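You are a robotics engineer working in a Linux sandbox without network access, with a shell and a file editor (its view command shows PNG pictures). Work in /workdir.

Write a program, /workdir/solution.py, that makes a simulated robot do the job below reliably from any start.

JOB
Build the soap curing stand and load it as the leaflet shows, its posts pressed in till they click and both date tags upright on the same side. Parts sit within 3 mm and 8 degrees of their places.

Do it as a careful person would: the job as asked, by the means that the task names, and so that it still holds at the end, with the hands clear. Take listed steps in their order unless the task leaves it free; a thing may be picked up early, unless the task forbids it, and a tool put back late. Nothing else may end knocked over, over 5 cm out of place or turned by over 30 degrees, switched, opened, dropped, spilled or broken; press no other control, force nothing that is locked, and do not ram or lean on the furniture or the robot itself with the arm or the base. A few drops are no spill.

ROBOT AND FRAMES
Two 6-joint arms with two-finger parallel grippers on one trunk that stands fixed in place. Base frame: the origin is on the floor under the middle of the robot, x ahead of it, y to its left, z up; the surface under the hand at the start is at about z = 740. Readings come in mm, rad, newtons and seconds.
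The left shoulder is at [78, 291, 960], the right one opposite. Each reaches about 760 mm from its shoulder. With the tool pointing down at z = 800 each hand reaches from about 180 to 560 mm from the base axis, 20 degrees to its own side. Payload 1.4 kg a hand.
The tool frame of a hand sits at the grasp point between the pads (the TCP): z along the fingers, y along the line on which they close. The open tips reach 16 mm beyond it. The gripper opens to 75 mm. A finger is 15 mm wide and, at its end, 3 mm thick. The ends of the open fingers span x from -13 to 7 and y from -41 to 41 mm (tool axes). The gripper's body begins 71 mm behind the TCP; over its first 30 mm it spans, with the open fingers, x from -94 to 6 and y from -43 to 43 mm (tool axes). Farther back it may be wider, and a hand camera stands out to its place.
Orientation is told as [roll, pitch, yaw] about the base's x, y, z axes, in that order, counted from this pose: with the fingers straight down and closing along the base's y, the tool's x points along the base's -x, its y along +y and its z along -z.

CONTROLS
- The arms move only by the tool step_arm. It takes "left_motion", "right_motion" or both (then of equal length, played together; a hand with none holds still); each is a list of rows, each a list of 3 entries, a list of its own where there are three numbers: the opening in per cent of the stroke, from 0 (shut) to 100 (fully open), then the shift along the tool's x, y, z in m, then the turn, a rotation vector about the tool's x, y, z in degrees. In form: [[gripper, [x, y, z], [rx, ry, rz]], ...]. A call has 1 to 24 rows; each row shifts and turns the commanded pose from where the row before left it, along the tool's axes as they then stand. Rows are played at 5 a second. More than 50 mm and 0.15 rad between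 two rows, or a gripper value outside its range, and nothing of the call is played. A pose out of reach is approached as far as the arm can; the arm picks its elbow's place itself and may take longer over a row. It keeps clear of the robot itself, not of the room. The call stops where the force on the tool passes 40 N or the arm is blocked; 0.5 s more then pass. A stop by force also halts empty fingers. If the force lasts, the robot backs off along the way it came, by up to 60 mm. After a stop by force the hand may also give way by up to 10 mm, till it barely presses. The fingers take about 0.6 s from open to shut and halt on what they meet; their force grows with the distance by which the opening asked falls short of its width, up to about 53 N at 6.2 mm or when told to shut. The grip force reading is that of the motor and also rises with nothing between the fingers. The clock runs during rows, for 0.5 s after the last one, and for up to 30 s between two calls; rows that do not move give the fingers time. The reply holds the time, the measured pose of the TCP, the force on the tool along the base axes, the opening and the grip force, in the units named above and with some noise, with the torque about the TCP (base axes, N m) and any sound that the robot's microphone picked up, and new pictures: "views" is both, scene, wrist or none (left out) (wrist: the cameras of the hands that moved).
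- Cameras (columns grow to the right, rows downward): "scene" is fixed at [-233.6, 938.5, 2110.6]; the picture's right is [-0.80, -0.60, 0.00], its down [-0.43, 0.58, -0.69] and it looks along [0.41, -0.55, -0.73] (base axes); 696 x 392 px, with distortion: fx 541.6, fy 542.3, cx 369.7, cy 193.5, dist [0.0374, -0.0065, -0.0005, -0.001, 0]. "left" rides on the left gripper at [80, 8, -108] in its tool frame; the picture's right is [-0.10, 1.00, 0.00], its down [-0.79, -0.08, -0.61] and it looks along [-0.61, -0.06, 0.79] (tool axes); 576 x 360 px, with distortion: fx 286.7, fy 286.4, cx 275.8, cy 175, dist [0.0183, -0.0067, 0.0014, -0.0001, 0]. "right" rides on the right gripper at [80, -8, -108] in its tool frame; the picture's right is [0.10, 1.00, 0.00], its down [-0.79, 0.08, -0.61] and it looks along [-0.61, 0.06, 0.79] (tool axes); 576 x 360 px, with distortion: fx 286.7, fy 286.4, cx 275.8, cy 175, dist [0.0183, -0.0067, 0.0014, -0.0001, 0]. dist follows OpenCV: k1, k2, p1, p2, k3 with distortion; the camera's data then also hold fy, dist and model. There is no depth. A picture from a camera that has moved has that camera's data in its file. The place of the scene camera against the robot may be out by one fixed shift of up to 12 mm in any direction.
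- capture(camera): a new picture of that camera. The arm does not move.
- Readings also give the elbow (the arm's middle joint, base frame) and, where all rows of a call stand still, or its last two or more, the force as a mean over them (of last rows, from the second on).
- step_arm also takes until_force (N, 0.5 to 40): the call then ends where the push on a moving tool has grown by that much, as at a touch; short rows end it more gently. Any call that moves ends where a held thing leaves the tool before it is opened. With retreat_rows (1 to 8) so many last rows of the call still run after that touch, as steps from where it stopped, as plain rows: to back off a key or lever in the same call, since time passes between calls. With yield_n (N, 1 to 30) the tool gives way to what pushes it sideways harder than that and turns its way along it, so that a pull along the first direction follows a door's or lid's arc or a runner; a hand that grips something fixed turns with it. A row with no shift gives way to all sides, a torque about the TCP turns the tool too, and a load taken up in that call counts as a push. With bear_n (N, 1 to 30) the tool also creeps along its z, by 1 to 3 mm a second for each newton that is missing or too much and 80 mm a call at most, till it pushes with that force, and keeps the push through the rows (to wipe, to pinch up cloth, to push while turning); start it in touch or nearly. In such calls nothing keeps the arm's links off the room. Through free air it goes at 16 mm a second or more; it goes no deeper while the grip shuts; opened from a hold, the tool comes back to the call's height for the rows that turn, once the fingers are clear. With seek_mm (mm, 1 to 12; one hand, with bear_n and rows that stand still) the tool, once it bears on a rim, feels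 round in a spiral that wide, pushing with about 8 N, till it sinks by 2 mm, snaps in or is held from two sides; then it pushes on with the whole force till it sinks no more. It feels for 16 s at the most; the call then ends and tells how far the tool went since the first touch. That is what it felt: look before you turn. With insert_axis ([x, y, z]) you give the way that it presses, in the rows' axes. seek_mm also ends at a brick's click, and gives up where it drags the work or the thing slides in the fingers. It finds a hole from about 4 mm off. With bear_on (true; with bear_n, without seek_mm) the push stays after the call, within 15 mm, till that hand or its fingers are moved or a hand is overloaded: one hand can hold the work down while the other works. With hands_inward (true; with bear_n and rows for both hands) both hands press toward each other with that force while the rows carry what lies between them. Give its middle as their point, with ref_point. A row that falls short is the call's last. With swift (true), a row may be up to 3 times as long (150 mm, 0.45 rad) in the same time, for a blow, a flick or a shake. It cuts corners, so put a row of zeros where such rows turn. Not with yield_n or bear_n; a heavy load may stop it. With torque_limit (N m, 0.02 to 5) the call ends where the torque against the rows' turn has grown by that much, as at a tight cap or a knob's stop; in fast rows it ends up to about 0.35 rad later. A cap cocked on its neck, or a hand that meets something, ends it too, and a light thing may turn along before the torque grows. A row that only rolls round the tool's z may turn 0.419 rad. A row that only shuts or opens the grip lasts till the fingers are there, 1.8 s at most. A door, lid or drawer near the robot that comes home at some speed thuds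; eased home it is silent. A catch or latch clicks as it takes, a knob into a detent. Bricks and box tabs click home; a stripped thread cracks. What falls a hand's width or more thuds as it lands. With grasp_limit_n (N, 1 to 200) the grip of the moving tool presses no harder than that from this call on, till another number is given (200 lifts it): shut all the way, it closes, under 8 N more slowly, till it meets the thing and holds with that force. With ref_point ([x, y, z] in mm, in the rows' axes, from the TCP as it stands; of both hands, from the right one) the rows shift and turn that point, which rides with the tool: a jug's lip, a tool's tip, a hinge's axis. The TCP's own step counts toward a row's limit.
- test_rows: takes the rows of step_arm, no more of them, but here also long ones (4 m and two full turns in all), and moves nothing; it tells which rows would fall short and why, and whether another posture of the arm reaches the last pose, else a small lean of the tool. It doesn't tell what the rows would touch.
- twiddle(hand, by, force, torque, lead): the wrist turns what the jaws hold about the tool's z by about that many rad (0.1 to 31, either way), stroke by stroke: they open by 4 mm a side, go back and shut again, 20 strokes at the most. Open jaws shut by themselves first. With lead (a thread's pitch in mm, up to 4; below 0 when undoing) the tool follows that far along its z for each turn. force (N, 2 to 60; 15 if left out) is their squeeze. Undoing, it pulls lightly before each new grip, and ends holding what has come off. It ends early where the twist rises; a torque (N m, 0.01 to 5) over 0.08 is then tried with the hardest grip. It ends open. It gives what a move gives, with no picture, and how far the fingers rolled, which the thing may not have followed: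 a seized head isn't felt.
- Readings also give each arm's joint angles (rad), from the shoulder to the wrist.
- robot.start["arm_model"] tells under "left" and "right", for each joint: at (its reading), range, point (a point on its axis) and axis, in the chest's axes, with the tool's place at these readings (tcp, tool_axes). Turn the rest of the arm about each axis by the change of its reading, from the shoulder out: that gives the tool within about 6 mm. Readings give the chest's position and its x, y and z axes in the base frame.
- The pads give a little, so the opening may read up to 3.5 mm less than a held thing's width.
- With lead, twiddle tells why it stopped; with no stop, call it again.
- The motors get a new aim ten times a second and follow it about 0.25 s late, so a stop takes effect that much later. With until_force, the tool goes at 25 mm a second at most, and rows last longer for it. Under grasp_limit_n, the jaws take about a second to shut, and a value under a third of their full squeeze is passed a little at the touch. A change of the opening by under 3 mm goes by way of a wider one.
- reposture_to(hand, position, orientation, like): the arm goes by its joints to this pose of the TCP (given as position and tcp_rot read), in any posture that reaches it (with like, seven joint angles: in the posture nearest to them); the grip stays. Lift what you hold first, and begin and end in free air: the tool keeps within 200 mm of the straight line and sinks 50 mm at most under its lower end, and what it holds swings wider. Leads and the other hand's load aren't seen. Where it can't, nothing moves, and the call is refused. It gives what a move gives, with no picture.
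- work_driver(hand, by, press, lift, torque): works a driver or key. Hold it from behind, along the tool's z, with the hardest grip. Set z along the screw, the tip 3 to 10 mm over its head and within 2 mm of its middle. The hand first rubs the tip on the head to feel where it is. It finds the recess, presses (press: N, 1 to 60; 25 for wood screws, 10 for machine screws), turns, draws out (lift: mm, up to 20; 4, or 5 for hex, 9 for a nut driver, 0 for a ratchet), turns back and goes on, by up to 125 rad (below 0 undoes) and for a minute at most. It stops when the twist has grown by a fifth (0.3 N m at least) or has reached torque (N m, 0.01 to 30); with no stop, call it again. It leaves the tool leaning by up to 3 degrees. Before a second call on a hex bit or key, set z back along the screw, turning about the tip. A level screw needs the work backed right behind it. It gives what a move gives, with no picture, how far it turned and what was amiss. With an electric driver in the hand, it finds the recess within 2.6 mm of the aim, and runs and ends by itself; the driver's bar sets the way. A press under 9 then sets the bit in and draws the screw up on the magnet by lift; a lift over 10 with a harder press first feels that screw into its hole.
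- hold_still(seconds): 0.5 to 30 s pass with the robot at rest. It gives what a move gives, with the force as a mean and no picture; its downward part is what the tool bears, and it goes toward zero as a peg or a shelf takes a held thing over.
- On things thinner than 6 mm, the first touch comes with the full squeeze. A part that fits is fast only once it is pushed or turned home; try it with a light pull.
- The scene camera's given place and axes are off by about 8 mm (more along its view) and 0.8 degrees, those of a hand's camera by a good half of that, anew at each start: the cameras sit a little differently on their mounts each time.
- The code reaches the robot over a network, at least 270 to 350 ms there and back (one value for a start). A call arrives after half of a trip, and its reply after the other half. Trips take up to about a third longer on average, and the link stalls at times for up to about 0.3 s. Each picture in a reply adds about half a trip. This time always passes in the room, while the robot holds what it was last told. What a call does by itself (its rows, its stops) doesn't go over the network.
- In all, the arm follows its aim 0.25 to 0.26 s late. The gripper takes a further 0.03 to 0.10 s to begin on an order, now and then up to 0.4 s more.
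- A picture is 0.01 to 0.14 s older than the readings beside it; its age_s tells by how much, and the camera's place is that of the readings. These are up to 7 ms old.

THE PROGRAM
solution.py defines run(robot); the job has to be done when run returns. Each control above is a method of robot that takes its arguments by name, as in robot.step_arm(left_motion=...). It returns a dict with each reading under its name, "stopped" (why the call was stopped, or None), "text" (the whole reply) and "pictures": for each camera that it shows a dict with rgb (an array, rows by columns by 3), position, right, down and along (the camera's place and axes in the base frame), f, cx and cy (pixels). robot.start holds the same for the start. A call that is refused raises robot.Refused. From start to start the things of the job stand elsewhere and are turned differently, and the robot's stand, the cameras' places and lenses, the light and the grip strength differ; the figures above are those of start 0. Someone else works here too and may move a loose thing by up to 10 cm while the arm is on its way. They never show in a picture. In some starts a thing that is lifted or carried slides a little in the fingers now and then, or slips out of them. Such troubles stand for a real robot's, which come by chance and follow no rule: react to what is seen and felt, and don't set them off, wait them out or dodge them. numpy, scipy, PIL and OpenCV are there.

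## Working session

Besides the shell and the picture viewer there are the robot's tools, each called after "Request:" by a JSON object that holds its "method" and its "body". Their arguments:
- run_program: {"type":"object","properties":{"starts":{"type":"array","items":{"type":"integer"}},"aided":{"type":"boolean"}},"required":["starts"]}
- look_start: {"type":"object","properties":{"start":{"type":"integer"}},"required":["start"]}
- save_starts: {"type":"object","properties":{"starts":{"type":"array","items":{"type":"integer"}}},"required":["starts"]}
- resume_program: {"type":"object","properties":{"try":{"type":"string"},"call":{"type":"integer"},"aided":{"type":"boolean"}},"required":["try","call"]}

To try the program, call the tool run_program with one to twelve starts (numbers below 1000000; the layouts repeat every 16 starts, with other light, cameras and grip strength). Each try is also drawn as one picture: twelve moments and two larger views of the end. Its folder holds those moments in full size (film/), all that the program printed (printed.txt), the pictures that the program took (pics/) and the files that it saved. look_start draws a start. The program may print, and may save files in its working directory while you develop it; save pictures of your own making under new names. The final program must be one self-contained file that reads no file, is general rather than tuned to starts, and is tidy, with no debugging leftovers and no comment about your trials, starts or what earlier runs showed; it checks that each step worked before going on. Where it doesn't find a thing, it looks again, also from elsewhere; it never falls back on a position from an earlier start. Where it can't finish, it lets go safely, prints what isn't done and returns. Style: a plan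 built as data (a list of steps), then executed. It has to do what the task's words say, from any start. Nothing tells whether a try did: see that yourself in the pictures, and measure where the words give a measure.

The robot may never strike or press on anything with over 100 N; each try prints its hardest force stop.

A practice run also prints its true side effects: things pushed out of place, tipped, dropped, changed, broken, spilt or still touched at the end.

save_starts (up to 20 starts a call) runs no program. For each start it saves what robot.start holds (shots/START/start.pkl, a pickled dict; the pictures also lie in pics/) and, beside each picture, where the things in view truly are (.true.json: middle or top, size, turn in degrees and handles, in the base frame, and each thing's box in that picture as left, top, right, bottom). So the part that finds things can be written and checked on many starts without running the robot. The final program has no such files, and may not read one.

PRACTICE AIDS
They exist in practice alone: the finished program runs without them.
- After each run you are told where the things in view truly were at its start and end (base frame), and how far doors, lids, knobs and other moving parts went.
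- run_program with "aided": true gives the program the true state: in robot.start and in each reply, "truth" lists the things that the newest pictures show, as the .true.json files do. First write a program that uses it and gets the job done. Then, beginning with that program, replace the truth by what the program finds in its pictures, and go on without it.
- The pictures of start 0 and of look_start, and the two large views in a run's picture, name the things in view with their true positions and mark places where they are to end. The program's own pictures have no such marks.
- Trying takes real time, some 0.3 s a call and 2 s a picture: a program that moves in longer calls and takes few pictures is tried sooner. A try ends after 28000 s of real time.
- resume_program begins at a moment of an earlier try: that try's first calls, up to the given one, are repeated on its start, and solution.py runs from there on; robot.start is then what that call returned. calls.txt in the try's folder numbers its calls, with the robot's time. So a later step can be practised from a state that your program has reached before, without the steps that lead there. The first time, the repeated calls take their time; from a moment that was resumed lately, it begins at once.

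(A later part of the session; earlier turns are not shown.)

Request:
{"method": "run_program", "body": {"starts": [65,67,68,73,74,75,79,78], "aided": true}}

```text
start 65: the program ran to its end; ended at 951 s after 472 calls; force stops 0; side effects: none; picture: runs/028_start65/film.png
truly, at the start (base frame, mm): curing stand base middle [586.0, -22.0, 761.0], turned -90.0 degrees; upper deck middle [446.0, -22.0, 775.0], turned -90.0 degrees; fresh charcoal soap middle [562.0, -520.0, 765.0], turned 25.0 degrees; fresh clay soap middle [568.0, 389.0, 771.0], turned -37.0 degrees; fresh charcoal soap middle [737.0, -332.0, 765.0], turned 165.0 degrees; fresh clay soap middle [537.0, 275.0, 771.0], turned -14.0 degrees; fresh charcoal soap middle [351.0, 231.0, 765.0], turned 1.0 degrees; fresh clay soap middle [621.0, -434.0, 771.0], turned 0.0 degrees; fresh rose soap middle [614.0, 304.0, 771.0], turned -98.0 degrees; fresh honey soap middle [544.0, -393.0, 771.0], turned 152.0 degrees; fresh rose soap middle [465.0, 470.0, 765.0], turned -64.0 degrees; fresh honey soap middle [433.0, -431.0, 771.0], turned -76.0 degrees; fresh rose soap middle [455.0, 217.0, 771.0], turned -23.0 degrees; fresh honey soap middle [613.0, -253.0, 771.0], turned -161.0 degrees; blue date tag middle [398.0, -372.0, 766.0], turned -90.0 degrees; orange date tag middle [398.0, -282.0, 766.0], turned -90.0 degrees
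truly, at the end (base frame, mm): curing stand base middle [586.0, -22.0, 761.0], turned -90.0 degrees; upper deck middle [586.0, -21.0, 875.0], turned -90.0 degrees; fresh charcoal soap middle [587.0, 15.0, 789.0], turned 91.0 degrees; fresh clay soap middle [586.0, 57.0, 789.0], turned -90.0 degrees; fresh charcoal soap middle [587.0, -101.0, 789.0], turned 90.0 degrees; fresh clay soap middle [586.0, -59.0, 789.0], turned -89.0 degrees; fresh charcoal soap middle [586.0, 98.0, 789.0], turned -90.0 degrees; fresh clay soap middle [587.0, -142.0, 789.0], turned 90.0 degrees; fresh rose soap middle [587.0, 15.0, 879.0], turned -90.0 degrees; fresh honey soap middle [587.0, -143.0, 879.0], turned 90.0 degrees; fresh rose soap middle [586.0, 99.0, 879.0], turned -90.0 degrees; fresh honey soap middle [587.0, -57.0, 879.0], turned -90.0 degrees; fresh rose soap middle [587.0, -99.0, 879.0], turned -88.0 degrees; fresh honey soap middle [585.0, 58.0, 879.0], turned 90.0 degrees; blue date tag middle [549.0, -21.0, 784.0], turned 90.0 degrees; orange date tag middle [549.0, -21.0, 874.0], turned 90.0 degrees
Trying again: the rose soap slipped out of the fingers
Trying again: the arm was stopped on its way
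END calls 472 cpu 88 troubles 2 seated 19

start 67: the program ran to its end; ended at 995 s after 455 calls; force stops 0; side effects: none; picture: runs/028_start67/film.png
truly, at the start (base frame, mm): curing stand base middle [552.0, -77.0, 761.0], turned 89.0 degrees; upper deck middle [420.0, -119.0, 775.0], turned -92.0 degrees; fresh charcoal soap middle [377.0, -385.0, 771.0], turned -3.0 degrees; fresh clay soap middle [552.0, 233.0, 771.0], turned 72.0 degrees; fresh charcoal soap middle [568.0, -501.0, 771.0], turned 104.0 degrees; fresh clay soap middle [436.0, 225.0, 771.0], turned -90.0 degrees; fresh charcoal soap middle [411.0, 379.0, 769.0], turned 40.0 degrees; fresh clay soap middle [296.0, -281.0, 765.0], turned -178.0 degrees; fresh rose soap middle [432.0, 161.0, 771.0], turned 22.0 degrees; fresh honey soap middle [397.0, -475.0, 771.0], turned 80.0 degrees; fresh rose soap middle [463.0, 292.0, 771.0], turned -33.0 degrees; fresh honey soap middle [463.0, -403.0, 771.0], turned 28.0 degrees; fresh rose soap middle [575.0, 434.0, 765.0], turned -141.0 degrees; fresh honey soap middle [616.0, -321.0, 769.0], turned -69.0 degrees; blue date tag middle [348.0, -422.0, 766.0], turned -90.0 degrees; orange date tag middle [348.0, -332.0, 766.0], turned -90.0 degrees
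truly, at the end (base frame, mm): curing stand base middle [552.0, -77.0, 761.0], turned 89.0 degrees; upper deck middle [551.0, -78.0, 875.0], turned 89.0 degrees; fresh charcoal soap middle [550.0, -198.0, 789.0], turned -91.0 degrees; fresh clay soap middle [554.0, -42.0, 789.0], turned 88.0 degrees; fresh charcoal soap middle [552.0, -114.0, 789.0], turned 88.0 degrees; fresh clay soap middle [555.0, 45.0, 789.0], turned -91.0 degrees; fresh charcoal soap middle [555.0, 2.0, 789.0], turned 89.0 degrees; fresh clay soap middle [550.0, -155.0, 789.0], turned -91.0 degrees; fresh rose soap middle [552.0, -114.0, 879.0], turned 89.0 degrees; fresh honey soap middle [550.0, -155.0, 879.0], turned 89.0 degrees; fresh rose soap middle [549.0, -199.0, 879.0], turned -91.0 degrees; fresh honey soap middle [553.0, -41.0, 879.0], turned 89.0 degrees; fresh rose soap middle [554.0, 2.0, 879.0], turned -92.0 degrees; fresh honey soap middle [553.0, 43.0, 879.0], turned -91.0 degrees; orange date tag middle [587.0, -79.0, 874.0], turned 89.0 degrees; corner post middle [589.0, 84.0, 806.0], turned -91.0 degrees
END calls 455 cpu 96 troubles 0 seated 19

start 68: the program ran to its end; ended at 993 s after 472 calls; force stops 0; side effects: none; picture: runs/028_start68/film.png
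truly, at the start (base frame, mm): curing stand base middle [586.0, -122.0, 761.0], turned -90.0 degrees; upper deck middle [446.0, -122.0, 775.0], turned -90.0 degrees; fresh charcoal soap middle [408.0, -569.0, 765.0], turned -90.0 degrees; fresh clay soap middle [534.0, 156.0, 771.0], turned -60.0 degrees; fresh charcoal soap middle [486.0, -357.0, 771.0], turned -90.0 degrees; fresh clay soap middle [465.0, 393.0, 765.0], turned 15.0 degrees; fresh charcoal soap middle [718.0, 162.0, 765.0], turned 14.0 degrees; fresh clay soap middle [469.0, -411.0, 771.0], turned -123.0 degrees; fresh rose soap middle [588.0, 332.0, 769.0], turned 3.0 degrees; fresh honey soap middle [555.0, -510.0, 771.0], turned 176.0 degrees; fresh rose soap middle [616.0, 135.0, 771.0], turned 29.0 degrees; fresh honey soap middle [635.0, -477.0, 771.0], turned -42.0 degrees; fresh rose soap middle [540.0, 348.0, 765.0], turned -31.0 degrees; fresh honey soap middle [634.0, -404.0, 771.0], turned -98.0 degrees; blue date tag middle [398.0, -472.0, 766.0], turned -90.0 degrees; orange date tag middle [398.0, -382.0, 766.0], turned -90.0 degrees
truly, at the end (base frame, mm): curing stand base middle [586.0, -122.0, 761.0], turned -90.0 degrees; upper deck middle [586.0, -121.0, 875.0], turned -90.0 degrees; fresh charcoal soap middle [586.0, -87.0, 789.0], turned -90.0 degrees; fresh clay soap middle [587.0, -157.0, 789.0], turned -90.0 degrees; fresh charcoal soap middle [586.0, -202.0, 789.0], turned -90.0 degrees; fresh clay soap middle [586.0, -45.0, 789.0], turned -90.0 degrees; fresh charcoal soap middle [587.0, -1.0, 789.0], turned 91.0 degrees; fresh clay soap middle [587.0, -243.0, 789.0], turned -90.0 degrees; fresh rose soap middle [585.0, -1.0, 879.0], turned -90.0 degrees; fresh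 honey soap middle [586.0, -156.0, 879.0], turned -90.0 degrees; fresh rose soap middle [586.0, -199.0, 879.0], turned -90.0 degrees; fresh honey soap middle [587.0, -42.0, 879.0], turned -90.0 degrees; fresh rose soap middle [587.0, -86.0, 879.0], turned -90.0 degrees; fresh honey soap middle [585.0, -242.0, 879.0], turned -90.0 degrees; blue date tag middle [550.0, -121.0, 784.0], turned 90.0 degrees; orange date tag middle [548.0, -122.0, 874.0], turned 90.0 degrees
Trying again: the charcoal soap slipped out of the fingers
Trying again: the rose soap slipped out of the fingers
END calls 472 cpu 85 troubles 2 seated 19

start 73: the program ran to its end; ended at 1139 s after 560 calls; force stops 0; side effects: none; picture: runs/028_start73/film.png
truly, at the start (base frame, mm): curing stand base middle [586.0, -72.0, 761.0], turned -90.0 degrees; upper deck middle [436.0, -94.0, 775.0], turned 95.0 degrees; fresh charcoal soap middle [503.0, -311.0, 771.0], turned -87.0 degrees; fresh clay soap middle [530.0, 352.0, 771.0], turned 7.0 degrees; fresh charcoal soap middle [400.0, -538.0, 751.0], turned -80.0 degrees; fresh clay soap middle [592.0, 152.0, 771.0], turned 86.0 degrees; fresh charcoal soap middle [668.0, 338.0, 769.0], turned -58.0 degrees; fresh clay soap middle [687.0, -484.0, 751.0], turned 9.0 degrees; fresh rose soap middle [434.0, 450.0, 765.0], turned -72.0 degrees; fresh honey soap middle [527.0, -370.0, 771.0], turned -120.0 degrees; fresh rose soap middle [603.0, 241.0, 771.0], turned -17.0 degrees; fresh honey soap middle [497.0, -511.0, 770.0], turned 28.0 degrees; fresh rose soap middle [482.0, 200.0, 771.0], turned 132.0 degrees; fresh honey soap middle [662.0, -369.0, 769.0], turned 107.0 degrees; blue date tag middle [398.0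, -422.0, 766.0], turned -90.0 degrees; orange date tag middle [398.0, -332.0, 766.0], turned -90.0 degrees
truly, at the end (base frame, mm): curing stand base middle [588.0, -72.0, 761.0], turned -90.0 degrees; upper deck middle [588.0, -71.0, 875.0], turned -90.0 degrees; fresh charcoal soap middle [587.0, -151.0, 789.0], turned -90.0 degrees; fresh clay soap middle [588.0, 5.0, 789.0], turned 90.0 degrees; fresh charcoal soap middle [589.0, -35.0, 789.0], turned -91.0 degrees; fresh clay soap middle [588.0, -193.0, 789.0], turned 90.0 degrees; fresh charcoal soap middle [588.0, 48.0, 789.0], turned -91.0 degrees; fresh clay soap middle [587.0, -107.0, 789.0], turned -90.0 degrees; fresh rose soap middle [587.0, -35.0, 879.0], turned -89.0 degrees; fresh honey soap middle [589.0, -191.0, 879.0], turned -90.0 degrees; fresh rose soap middle [586.0, 49.0, 879.0], turned -90.0 degrees; fresh honey soap middle [588.0, -108.0, 879.0], turned 90.0 degrees; fresh rose soap middle [589.0, -149.0, 879.0], turned 91.0 degrees; fresh honey soap middle [589.0, 7.0, 879.0], turned 90.0 degrees; blue date tag middle [552.0, -72.0, 784.0], turned 90.0 degrees; orange date tag middle [550.0, -71.0, 874.0], turned -90.0 degrees
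Trying again: the charcoal soap does not go into its place
END calls 560 cpu 105 troubles 1 seated 19

start 74: the program ran to its end; ended at 2444 s after 820 calls; force stops 6, the hardest at 40 N; side effects: none; picture: runs/028_start74/film.png
truly, at the start (base frame, mm): curing stand base middle [586.0, -22.0, 761.0], turned -90.0 degrees; upper deck middle [446.0, -22.0, 775.0], turned -90.0 degrees; fresh charcoal soap middle [513.0, -320.0, 771.0], turned 2.0 degrees; fresh clay soap middle [548.0, 345.0, 771.0], turned -1.0 degrees; fresh charcoal soap middle [552.0, -418.0, 771.0], turned -85.0 degrees; fresh clay soap middle [475.0, 343.0, 771.0], turned 139.0 degrees; fresh charcoal soap middle [613.0, 373.0, 771.0], turned 94.0 degrees; fresh clay soap middle [443.0, -287.0, 771.0], turned 174.0 degrees; fresh rose soap middle [472.0, 437.0, 768.0], turned 14.0 degrees; fresh honey soap middle [734.0, -312.0, 765.0], turned 68.0 degrees; fresh rose soap middle [625.0, 214.0, 771.0], turned -46.0 degrees; fresh honey soap middle [456.0, -517.0, 765.0], turned 43.0 degrees; fresh rose soap middle [486.0, 213.0, 771.0], turned -90.0 degrees; fresh honey soap middle [661.0, -427.0, 765.0], turned -7.0 degrees; blue date tag middle [398.0, -372.0, 766.0], turned -90.0 degrees; orange date tag middle [398.0, -282.0, 766.0], turned -90.0 degrees
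truly, at the end (base frame, mm): curing stand base middle [586.0, -22.0, 761.0], turned -90.0 degrees; upper deck middle [586.0, -21.0, 875.0], turned -90.0 degrees; fresh charcoal soap middle [585.0, -100.0, 789.0], turned 90.0 degrees; fresh clay soap middle [587.0, -59.0, 789.0], turned -90.0 degrees; fresh charcoal soap middle [586.0, 15.0, 789.0], turned -90.0 degrees; fresh clay soap middle [587.0, 56.0, 789.0], turned 90.0 degrees; fresh charcoal soap middle [586.0, 99.0, 789.0], turned 90.0 degrees; fresh clay soap middle [585.0, -142.0, 789.0], turned -90.0 degrees; fresh rose soap middle [587.0, 99.0, 879.0], turned -90.0 degrees; fresh honey soap middle [586.0, 57.0, 879.0], turned 90.0 degrees; fresh rose soap middle [586.0, -99.0, 879.0], turned -90.0 degrees; fresh honey soap middle [586.0, -57.0, 879.0], turned 91.0 degrees; fresh rose soap middle [587.0, 13.0, 879.0], turned -90.0 degrees; fresh honey soap middle [586.0, -143.0, 879.0], turned 89.0 degrees; blue date tag middle [549.0, -22.0, 784.0], turned 90.0 degrees; orange date tag middle [548.0, -21.0, 874.0], turned -90.0 degrees
Stopped: not found: clay soap, clay soap, base, honey soap, honey soap, honey soap, rose soap, rose soap, rose
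Not done: stand the lower soaps in the base; set the deck on the posts, its slot above that of the base; stand the upper
END calls 820 cpu 736 troubles 2 seated 5

start 75: the program ran to its end; ended at 896 s after 424 calls; force stops 0; side effects: none; picture: runs/028_start75/film.png
truly, at the start (base frame, mm): curing stand base middle [486.0, -22.0, 761.0], turned -90.0 degrees; upper deck middle [346.0, -22.0, 775.0], turned -90.0 degrees; fresh charcoal soap middle [278.0, -474.0, 769.0], turned 146.0 degrees; fresh clay soap middle [485.0, 207.0, 771.0], turned 133.0 degrees; fresh charcoal soap middle [533.0, -264.0, 771.0], turned 112.0 degrees; fresh clay soap middle [371.0, 333.0, 771.0], turned 104.0 degrees; fresh charcoal soap middle [421.0, 424.0, 765.0], turned -92.0 degrees; fresh clay soap middle [355.0, -443.0, 771.0], turned 28.0 degrees; fresh rose soap middle [514.0, 348.0, 771.0], turned -43.0 degrees; fresh honey soap middle [617.0, -463.0, 765.0], turned 30.0 degrees; fresh rose soap middle [526.0, 427.0, 769.0], turned 127.0 degrees; fresh honey soap middle [372.0, -332.0, 771.0], turned 170.0 degrees; fresh rose soap middle [314.0, 487.0, 765.0], turned 134.0 degrees; fresh honey soap middle [457.0, -361.0, 771.0], turned -40.0 degrees; blue date tag middle [298.0, -372.0, 766.0], turned -90.0 degrees; orange date tag middle [298.0, -282.0, 766.0], turned -90.0 degrees
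truly, at the end (base frame, mm): curing stand base middle [486.0, -22.0, 761.0], turned -90.0 degrees; upper deck middle [486.0, -23.0, 875.0], turned -90.0 degrees; fresh charcoal soap middle [487.0, 14.0, 789.0], turned -90.0 degrees; fresh clay soap middle [486.0, -59.0, 789.0], turned 90.0 degrees; fresh charcoal soap middle [486.0, -101.0, 789.0], turned 90.0 degrees; fresh clay soap middle [486.0, 57.0, 789.0], turned 90.0 degrees; fresh charcoal soap middle [486.0, 98.0, 789.0], turned -90.0 degrees; fresh clay soap middle [487.0, -142.0, 789.0], turned 90.0 degrees; fresh rose soap middle [486.0, 98.0, 879.0], turned -90.0 degrees; fresh honey soap middle [487.0, 55.0, 879.0], turned 90.0 degrees; fresh rose soap middle [487.0, -101.0, 879.0], turned 90.0 degrees; fresh honey soap middle [485.0, -58.0, 879.0], turned -90.0 degrees; fresh rose soap middle [487.0, 14.0, 879.0], turned 89.0 degrees; fresh honey soap middle [485.0, -145.0, 879.0], turned -90.0 degrees; blue date tag middle [450.0, -23.0, 784.0], turned 90.0 degrees; orange date tag middle [448.0, -23.0, 874.0], turned 90.0 degrees
Trying again: the charcoal soap slipped out of the fingers
END calls 424 cpu 110 troubles 1 seated 19

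start 79: the program ran to its end; ended at 1257 s after 558 calls; force stops 0; side effects: none; picture: runs/028_start79/film.png
truly, at the start (base frame, mm): curing stand base middle [536.0, -222.0, 761.0], turned -90.0 degrees; upper deck middle [397.0, -243.0, 775.0], turned 82.0 degrees; fresh charcoal soap middle [702.0, -618.0, 765.0], turned -173.0 degrees; fresh clay soap middle [425.0, 62.0, 771.0], turned 94.0 degrees; fresh charcoal soap middle [438.0, -507.0, 771.0], turned 44.0 degrees; fresh clay soap middle [591.0, 204.0, 771.0], turned 179.0 degrees; fresh charcoal soap middle [559.0, 41.0, 771.0], turned 3.0 degrees; fresh clay soap middle [336.0, -671.0, 765.0], turned -86.0 degrees; fresh rose soap middle [640.0, 67.0, 765.0], turned 68.0 degrees; fresh honey soap middle [517.0, -501.0, 771.0], turned -28.0 degrees; fresh rose soap middle [466.0, 242.0, 751.0], turned -78.0 degrees; fresh honey soap middle [481.0, -593.0, 771.0], turned -150.0 degrees; fresh rose soap middle [436.0, 13.0, 771.0], turned -90.0 degrees; fresh honey soap middle [398.0, -594.0, 771.0], turned -136.0 degrees; blue date tag middle [348.0, -572.0, 766.0], turned -90.0 degrees; orange date tag middle [348.0, -482.0, 766.0], turned -90.0 degrees
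truly, at the end (base frame, mm): curing stand base middle [536.0, -222.0, 761.0], turned -90.0 degrees; upper deck middle [535.0, -223.0, 875.0], turned -90.0 degrees; fresh charcoal soap middle [537.0, -301.0, 789.0], turned -90.0 degrees; fresh clay soap middle [535.0, -257.0, 789.0], turned 90.0 degrees; fresh charcoal soap middle [536.0, -186.0, 789.0], turned 90.0 degrees; fresh clay soap middle [536.0, -143.0, 789.0], turned -90.0 degrees; fresh charcoal soap middle [536.0, -100.0, 789.0], turned -90.0 degrees; fresh clay soap middle [536.0, -342.0, 789.0], turned 90.0 degrees; fresh rose soap middle [534.0, -186.0, 879.0], turned 90.0 degrees; fresh honey soap middle [536.0, -259.0, 879.0], turned 90.0 degrees; fresh rose soap middle [535.0, -103.0, 879.0], turned 90.0 degrees; fresh honey soap middle [536.0, -344.0, 879.0], turned -90.0 degrees; fresh rose soap middle [534.0, -300.0, 879.0], turned -90.0 degrees; fresh honey soap middle [534.0, -144.0, 879.0], turned -90.0 degrees; blue date tag middle [500.0, -221.0, 784.0], turned 90.0 degrees; orange date tag middle [498.0, -224.0, 874.0], turned 90.0 degrees
Trying again: the clay soap has moved too far in the fingers
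Trying again: the charcoal soap is not seen in its place
Trying again: the honey soap slipped out of the fingers
END calls 558 cpu 137 troubles 3 seated 19

start 78: the program ran to its end; ended at 933 s after 453 calls; force stops 0; side effects: none; picture: runs/028_start78/film.png
truly, at the start (base frame, mm): curing stand base middle [486.0, -22.0, 761.0], turned -90.0 degrees; upper deck middle [346.0, -22.0, 775.0], turned -90.0 degrees; fresh charcoal soap middle [461.0, -470.0, 769.0], turned -163.0 degrees; fresh clay soap middle [555.0, 347.0, 770.0], turned 129.0 degrees; fresh charcoal soap middle [612.0, -451.0, 765.0], turned -14.0 degrees; fresh clay soap middle [386.0, 275.0, 771.0], turned -90.0 degrees; fresh charcoal soap middle [390.0, 413.0, 771.0], turned 22.0 degrees; fresh clay soap middle [405.0, -343.0, 771.0], turned -81.0 degrees; fresh rose soap middle [452.0, 430.0, 769.0], turned 162.0 degrees; fresh honey soap middle [367.0, -491.0, 751.0], turned -107.0 degrees; fresh rose soap middle [530.0, 255.0, 771.0], turned 177.0 degrees; fresh honey soap middle [665.0, -306.0, 765.0], turned 70.0 degrees; fresh rose soap middle [427.0, 343.0, 771.0], turned -85.0 degrees; fresh honey soap middle [503.0, -361.0, 771.0], turned 155.0 degrees; blue date tag middle [298.0, -372.0, 766.0], turned -90.0 degrees; orange date tag middle [298.0, -282.0, 766.0], turned -90.0 degrees
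truly, at the end (base frame, mm): curing stand base middle [488.0, -23.0, 761.0], turned -90.0 degrees; upper deck middle [489.0, -24.0, 875.0], turned -90.0 degrees; fresh charcoal soap middle [488.0, 13.0, 789.0], turned -89.0 degrees; fresh clay soap middle [487.0, -59.0, 789.0], turned 91.0 degrees; fresh charcoal soap middle [487.0, -101.0, 789.0], turned 90.0 degrees; fresh clay soap middle [488.0, 56.0, 789.0], turned -89.0 degrees; fresh charcoal soap middle [487.0, 98.0, 789.0], turned 90.0 degrees; fresh clay soap middle [487.0, -145.0, 789.0], turned -90.0 degrees; fresh rose soap middle [490.0, -102.0, 879.0], turned 91.0 degrees; fresh honey soap middle [488.0, -60.0, 879.0], turned -91.0 degrees; fresh rose soap middle [489.0, 97.0, 879.0], turned -89.0 degrees; fresh honey soap middle [488.0, 55.0, 879.0], turned 90.0 degrees; fresh rose soap middle [489.0, 11.0, 879.0], turned -90.0 degrees; fresh honey soap middle [488.0, -144.0, 879.0], turned 90.0 degrees; blue date tag middle [452.0, -22.0, 784.0], turned 91.0 degrees; orange date tag middle [451.0, -24.0, 874.0], turned -90.0 degrees
END calls 453 cpu 115 troubles 0 seated 19
```

```bash
cd /workdir; grep -n "MOVE\|!!\|stopped\|MISLAY" runs/028_start74/log.txt | cut -c1-210 | tail -50; grep -B8 -A6 "arm was stopped" runs/028_start65/log.txt | cut -c1-230
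```

```text
295:   #202 t470/383/52 l n2  [617.9 134.8 839.3] F [ 1.  0. -3.] w 16.7 47.9 stopped in row 2 (left hand): the force on the tool passed its limit at 40 N (the readings are from after the  
306:   #207 t478/390/52 l n12  [614. 136. 839.] F [ 5.9 -2.1 -0.9] w 16.7 47.9 stopped in row 4 (left hand): the force on the tool passed its limit at 40 N (the readings are from after the  
307:   #208 t480/392/52 l n16  [619.2 134.6 842.2] F [ 0.6 -0.3 -2.9] w 16.7 47.8 stopped in row 6 (left hand): the force on the tool passed its limit at 40 N (the readings are from after the  
308:   #209 t482/393/52 l n12  [619.7 134.6 841.6] F [ 5.2 -1.4 -0.4] w 16.7 48.0 stopped in row 5 (left hand): the force on the tool passed its limit at 40 N (the readings are from after the  
309:   #210 t483/394/52 l n12  [623.6 133.8 845.4] F [ 6.1 -2.3 -1.3] w 16.7 47.9 stopped in row 5 (left hand): the force on the tool passed its limit at 40 N (the readings are from after the  
321:MOVE post [397.  207.3 802.5] right w18 lean 37>37 askew 0 cost 1.8 SEAT [ 618.8 -184.9  805. ]
350:MOVE post [397.  311.7 803.2] left w18 lean 14>14 askew 0 cost 0.5 SEAT [550.7 139.3 805. ]
380:MOVE post [396.8 259.3 803. ] right w18 lean 44>45 askew 0 cost 2.5 SEAT [ 550.8 -184.9  805. ]
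413:MOVE deck [443.6 -24.4 745.6] right w10 lean 37>37 askew 0 cost 0.6 SEAT [584.8 -22.8 846. ]
445:MOVE rose soap [471.4 438.3 770.3] left w22 lean 25>30 askew 0 cost 1.0 SEAT [584.7  98.3 879. ]
476:MOVE honey soap [ 455.4 -520.1  766.6] right w22 lean 45>45 askew 0 cost 1.6 SEAT [584.8 -58.8 879. ]
506:MOVE honey soap [ 734.5 -313.6  763.7] right w22 lean 53>52 askew 0 cost 1.5 SEAT [584.7  55.8 879. ]
541:MOVE rose soap [485.7 212.7 770. ] left w22 lean 37>37 askew 0 cost 1.7 SEAT [584.7  13.3 879. ]
569:MOVE honey soap [ 660.7 -429.4  764.3] right w22 lean 53>52 askew 30 cost 4.5 SEAT [ 584.8 -143.9  879. ]
612:MOVE rose soap [625.9 213.4 770.9] left w70 lean 44>45 askew 0 cost 6.7 STAGE [ 434.8 -157.8  771. ]
639:MOVE rose soap [ 437.  -158.8  772.2] right w22 lean 29>30 askew 0 cost 1.2 SEAT [ 584.8 -101.4  879. ]
672:MOVE orange tag [ 396.5 -283.9  767.7] right w3 lean 34>35 askew 0 cost 1.8 SEAT [547.9 -22.8 874. ]
710:  MISLAY orange tag [548.7 -22.8 874. ]
719:  MISLAY deck [584.8 -22.8 846. ]
720:  MISLAY clay soap [584.8 -58.8 789. ]
721:  MISLAY charcoal soap [584.7  13.3 789. ]
722:  MISLAY charcoal soap [ 584.8 -101.4  789. ]
750:  MISLAY clay soap [584.7  55.8 789. ]
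761:  MISLAY clay soap [ 584.8 -143.9  789. ]
772:  MISLAY base [584.8 -22.8 746. ]
810:  MISLAY charcoal soap [566.9  22.7 760.4]
902:  MISLAY orange tag [548.7 -22.8 874. ]
922:  MISLAY charcoal soap [555.3 -98.6 783.4]
923:  MISLAY charcoal soap [550.7   7.8 794.4]
952:  MISLAY deck [583.7 -22.1 846. ]
980:  MISLAY charcoal soap [583.5  99.  789. ]
981:  MISLAY clay soap [583.7 -58.2 789. ]
990:  MISLAY clay soap [588.4  50.2 783.1]
1000:  MISLAY base [583.7 -22.1 746. ]
1001:  MISLAY honey soap [ 583.  -125.2  777.6]
1002:  MISLAY honey soap [583.7  74.5 775.9]
1003:  MISLAY honey soap [583.3 -40.2 776.9]
1004:  MISLAY rose soap [583.5  31.9 776.3]
1005:  MISLAY rose soap [583.1 -82.7 777.3]
1006:  MISLAY rose soap [583.8 117.  775.6]
1016:  MISLAY deck [583.   -4.4 743.6]
1017:  MISLAY charcoal soap [737.2 226.8 834.4]
1018:  MISLAY charcoal soap [573.9 100.4 792.4]
1078:  MISLAY charcoal soap [ 719.  -276.4  848.5]
1088:  MISLAY orange tag [546.3 -21.1 874.1]
1089:  MISLAY clay soap [ 581.7 -129.9  785.7]
1184:  MISLAY charcoal soap [734.4 230.8 828.5]
1195:!! Stopped: not found: clay soap, clay soap, base, honey soap, honey soap, honey soap, rose soap, rose soap, rose soap, deck, clay soap, charcoal soap
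1196:!! Not done: stand the lower soaps in the base; set the deck on the posts, its slot above that of the base; stand the upper soaps in the deck; put the orange tag into the deck
1198:!! END calls 820 cpu 736 troubles 2 seated 5
  confirm rose soap [ 0.3  2.3 -0.   0.4 -0.2  0.3] share 0.75 n60
   #376 t762/605/78 r n14 until=18 [445.2 190.7 791.7] F [-4.  -4.   1.2] w 43.4 0.1  
   #377 t764/607/78 r n1 grasp=40 [446.2 192.2 792.7] F [-0.7 -1.2  1.6] w 21.8 32.7  
   #378 t766/609/78 r n4  [446.8 191.4 817.4] F [ 3.6  3.9 -1. ] w 9.4 0.1  
!! Trying again: the rose soap slipped out of the fingers
  MISLAY rose soap [456.2 221.4 797. ]
   #379 t767/610/78 r n10  [446.4 191.  816.3] F [ 0.8  1.  -0.3] w 0.1 42.2 stopped in row 1 (right hand): the held thing left the tool; the commanded pose is now the measured one 
   #380 t768/610/78 r n1  [445.9 191.4 816.6] F [-0.1 -0.6 -0.8] w 0.1 42.6  
!! Trying again: the arm was stopped on its way
   #381 t771/611/78 r n10  [338.9 168.1 909.2] F [-0.7 -2.1 -1.2] w 0.1 42.4  
   #382 picture right
   #383 t774/613/78 r n10  [407.8  96.6 910.4] F [2.5 2.7 1. ] w 0.1 42.1  
   #384 picture right
   #385 t779/616/78 r n19  [ 254.5 -441.  1017.7] F [ 1.2 -0.7  1.5] w 0.1 42.5  
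   #386 t785/618/78 l n24  [453.8 210.7 962.5] F [-3.9  1.2 -1.1] w 0.0 41.9  
```

View /workdir/runs/028_start74/film.png

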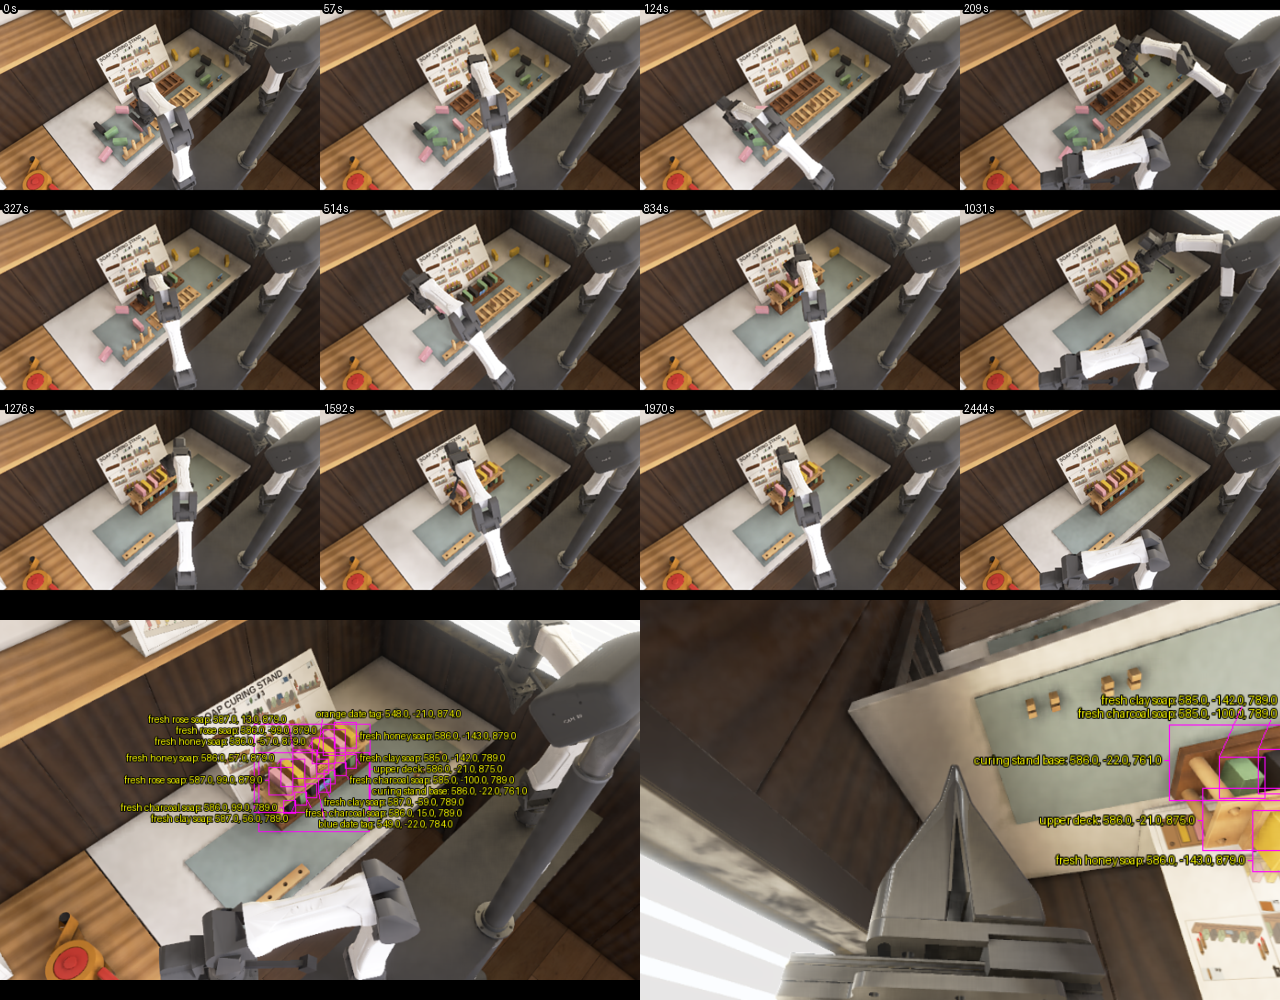

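```bash
cd /workdir; ls; wc -l src/*.py; sed -n 280,315p runs/028_start74/log.txt | cut -c1-260
```

```text
dev
k0.py
mk.sh
pics
runs
shots
solution.py
src
start0
tr.py
v
    97 src/10_geometry.py
   203 src/20_arm.py
   128 src/25_shapes.py
   266 src/30_picture.py
   167 src/40_trays.py
   246 src/45_search.py
   105 src/50_room.py
   332 src/60_planner.py
   317 src/70_scene.py
   454 src/80_job.py
    42 src/90_plan.py
  2357 total
   #190 t440/362/51 l n11  [384.7 366.2 882.1] F [0.2 0.1 0.5] w 40.0 0.1  
   #191 picture left
  confirm post [-1.6 -1.4  0.1  0.1  0.1 -0.1] share 0.67 n74
   #192 t444/364/51 l n12 until=18 [397.1 364.7 823.7] F [-0.1  0.9  1.8] w 40.0 0.1  
   #193 t446/366/51 l n1 grasp=50 [397.1 365.3 823.6] F [0.3 0.5 0.6] w 16.7 47.5  
   #194 t448/367/51 l n4  [396.4 366.3 847.5] F [ 0.2 -0.4 -2.3] w 16.7 47.9  
   #195 t453/371/51 l n24  [588.1 168.  924.6] F [-3.4  1.3 -0.7] w 16.7 48.3  
   #196 t459/374/51 l n24  [607.3 135.7 888.5] F [-6.8  1.8 -0.9] w 16.7 47.9  
   #197 t462/376/51 l n8  [619.  132.  860.4] F [-6.7  1.7 -1.2] w 16.7 48.1  
   #198 picture left
  load [ 0.7 -0.4 -0.2 -0.5 -0.5 -0. ] share 0.70 n61 rel [ 1.1 -3.9 30.5 -1.  -1.2 -0.5]
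  tray [ 1.6 -1.5 -0.1 -0.   0.  -0.3]
   #199 t466/379/52 l n11  [624.9 132.  849.2] F [-3.9  1.3  1.8] w 16.7 48.0  
   #200 t467/380/52 l n2  [617.6 134.9 843.3] F [ 5.3 -1.6  2.5] w 16.7 47.8  
   #201 t468/381/52 l n4  [618.9 134.9 843.5] F [-3.2  1.   1.2] w 16.7 47.8 stopped in row 3 (left hand): the force on the tool passed its limit at 40 N (the readings are from after the  
   #202 t470/383/52 l n2  [617.9 134.8 839.3] F [ 1.  0. -3.] w 16.7 47.9 stopped in row 2 (left hand): the force on the tool passed its limit at 40 N (the readings are from after the  
   #203 t471/384/52 l n2  [620.7 134.2 842.5] F [ 5.7 -1.8  3.4] w 16.7 47.7  
  sunk to 7 [-0.8  0.7 12.6  0.   0.2  0.2]
   #204 t473/385/52 l n4  [621.2 133.9 841.1] F [ 4.2 -1.3  6.8] w 16.7 47.5  
  sunk to 2 [-0.3  0.4 11.2 -0.  -0.1  0.1]
   #205 picture left
  load [ 0.1 -0.  -0.1  0.  -0.1 -0. ] share 0.70 n58 rel [-0.2  0.2 11.2 -0.  -0.2  0.3]
  tray [ 3.6 -1.2  0.1 -0.1  0.1 -0.4]
  PECK post 11.2 
   #206 t476/389/52 l n10  [619.3 134.5 847.9] F [-11.6   3.8  -2.8] w 16.7 48.3  
  sunk to 16 [-4.4  0.7 18.3  0.2  0.3  0.3]
   #207 t478/390/52 l n12  [614. 136. 839.] F [ 5.9 -2.1 -0.9] w 16.7 47.9 stopped in row 4 (left hand): the force on the tool passed its limit at 40 N (the readings are from after the  
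   #208 t480/392/52 l n16  [619.2 134.6 842.2] F [ 0.6 -0.3 -2.9] w 16.7 47.8 stopped in row 6 (left hand): the force on the tool passed its limit at 40 N (the readings are from after the  
   #209 t482/393/52 l n12  [619.7 134.6 841.6] F [ 5.2 -1.4 -0.4] w 16.7 48.0 stopped in row 5 (left hand): the force on the tool passed its limit at 40 N (the readings are from after the  
   #210 t483/394/52 l n12  [623.6 133.8 845.4] F [ 6.1 -2.3 -1.3] w 16.7 47.9 stopped in row 5 (left hand): the force on the tool passed its limit at 40 N (the readings are from after the  
   #211 t485/395/52 l n6  [624.8 133.5 837.7] F [ 5.4 -1.6  0.6] w 16.7 48.4  
  sunk to 7 [ 1.2 -0.3  7.6  0.  -1.   0.3]
   #212 t487/397/52 l n4  [623.6 134.3 832.6] F [ 6.6 -1.5  0. ] w 16.7 47.9  
  sunk to 2 [-0.1  0.5  2.6  0.1 -0.7  0.3]
   #213 t488/399/52 l n3  [622.8 134.4 830.3] F [ 5.9 -1.2  3.6] w 16.7 48.5  snap
  sunk to -3 [-1.   0.6  0.3  0.1 -0.6  0.4]
```

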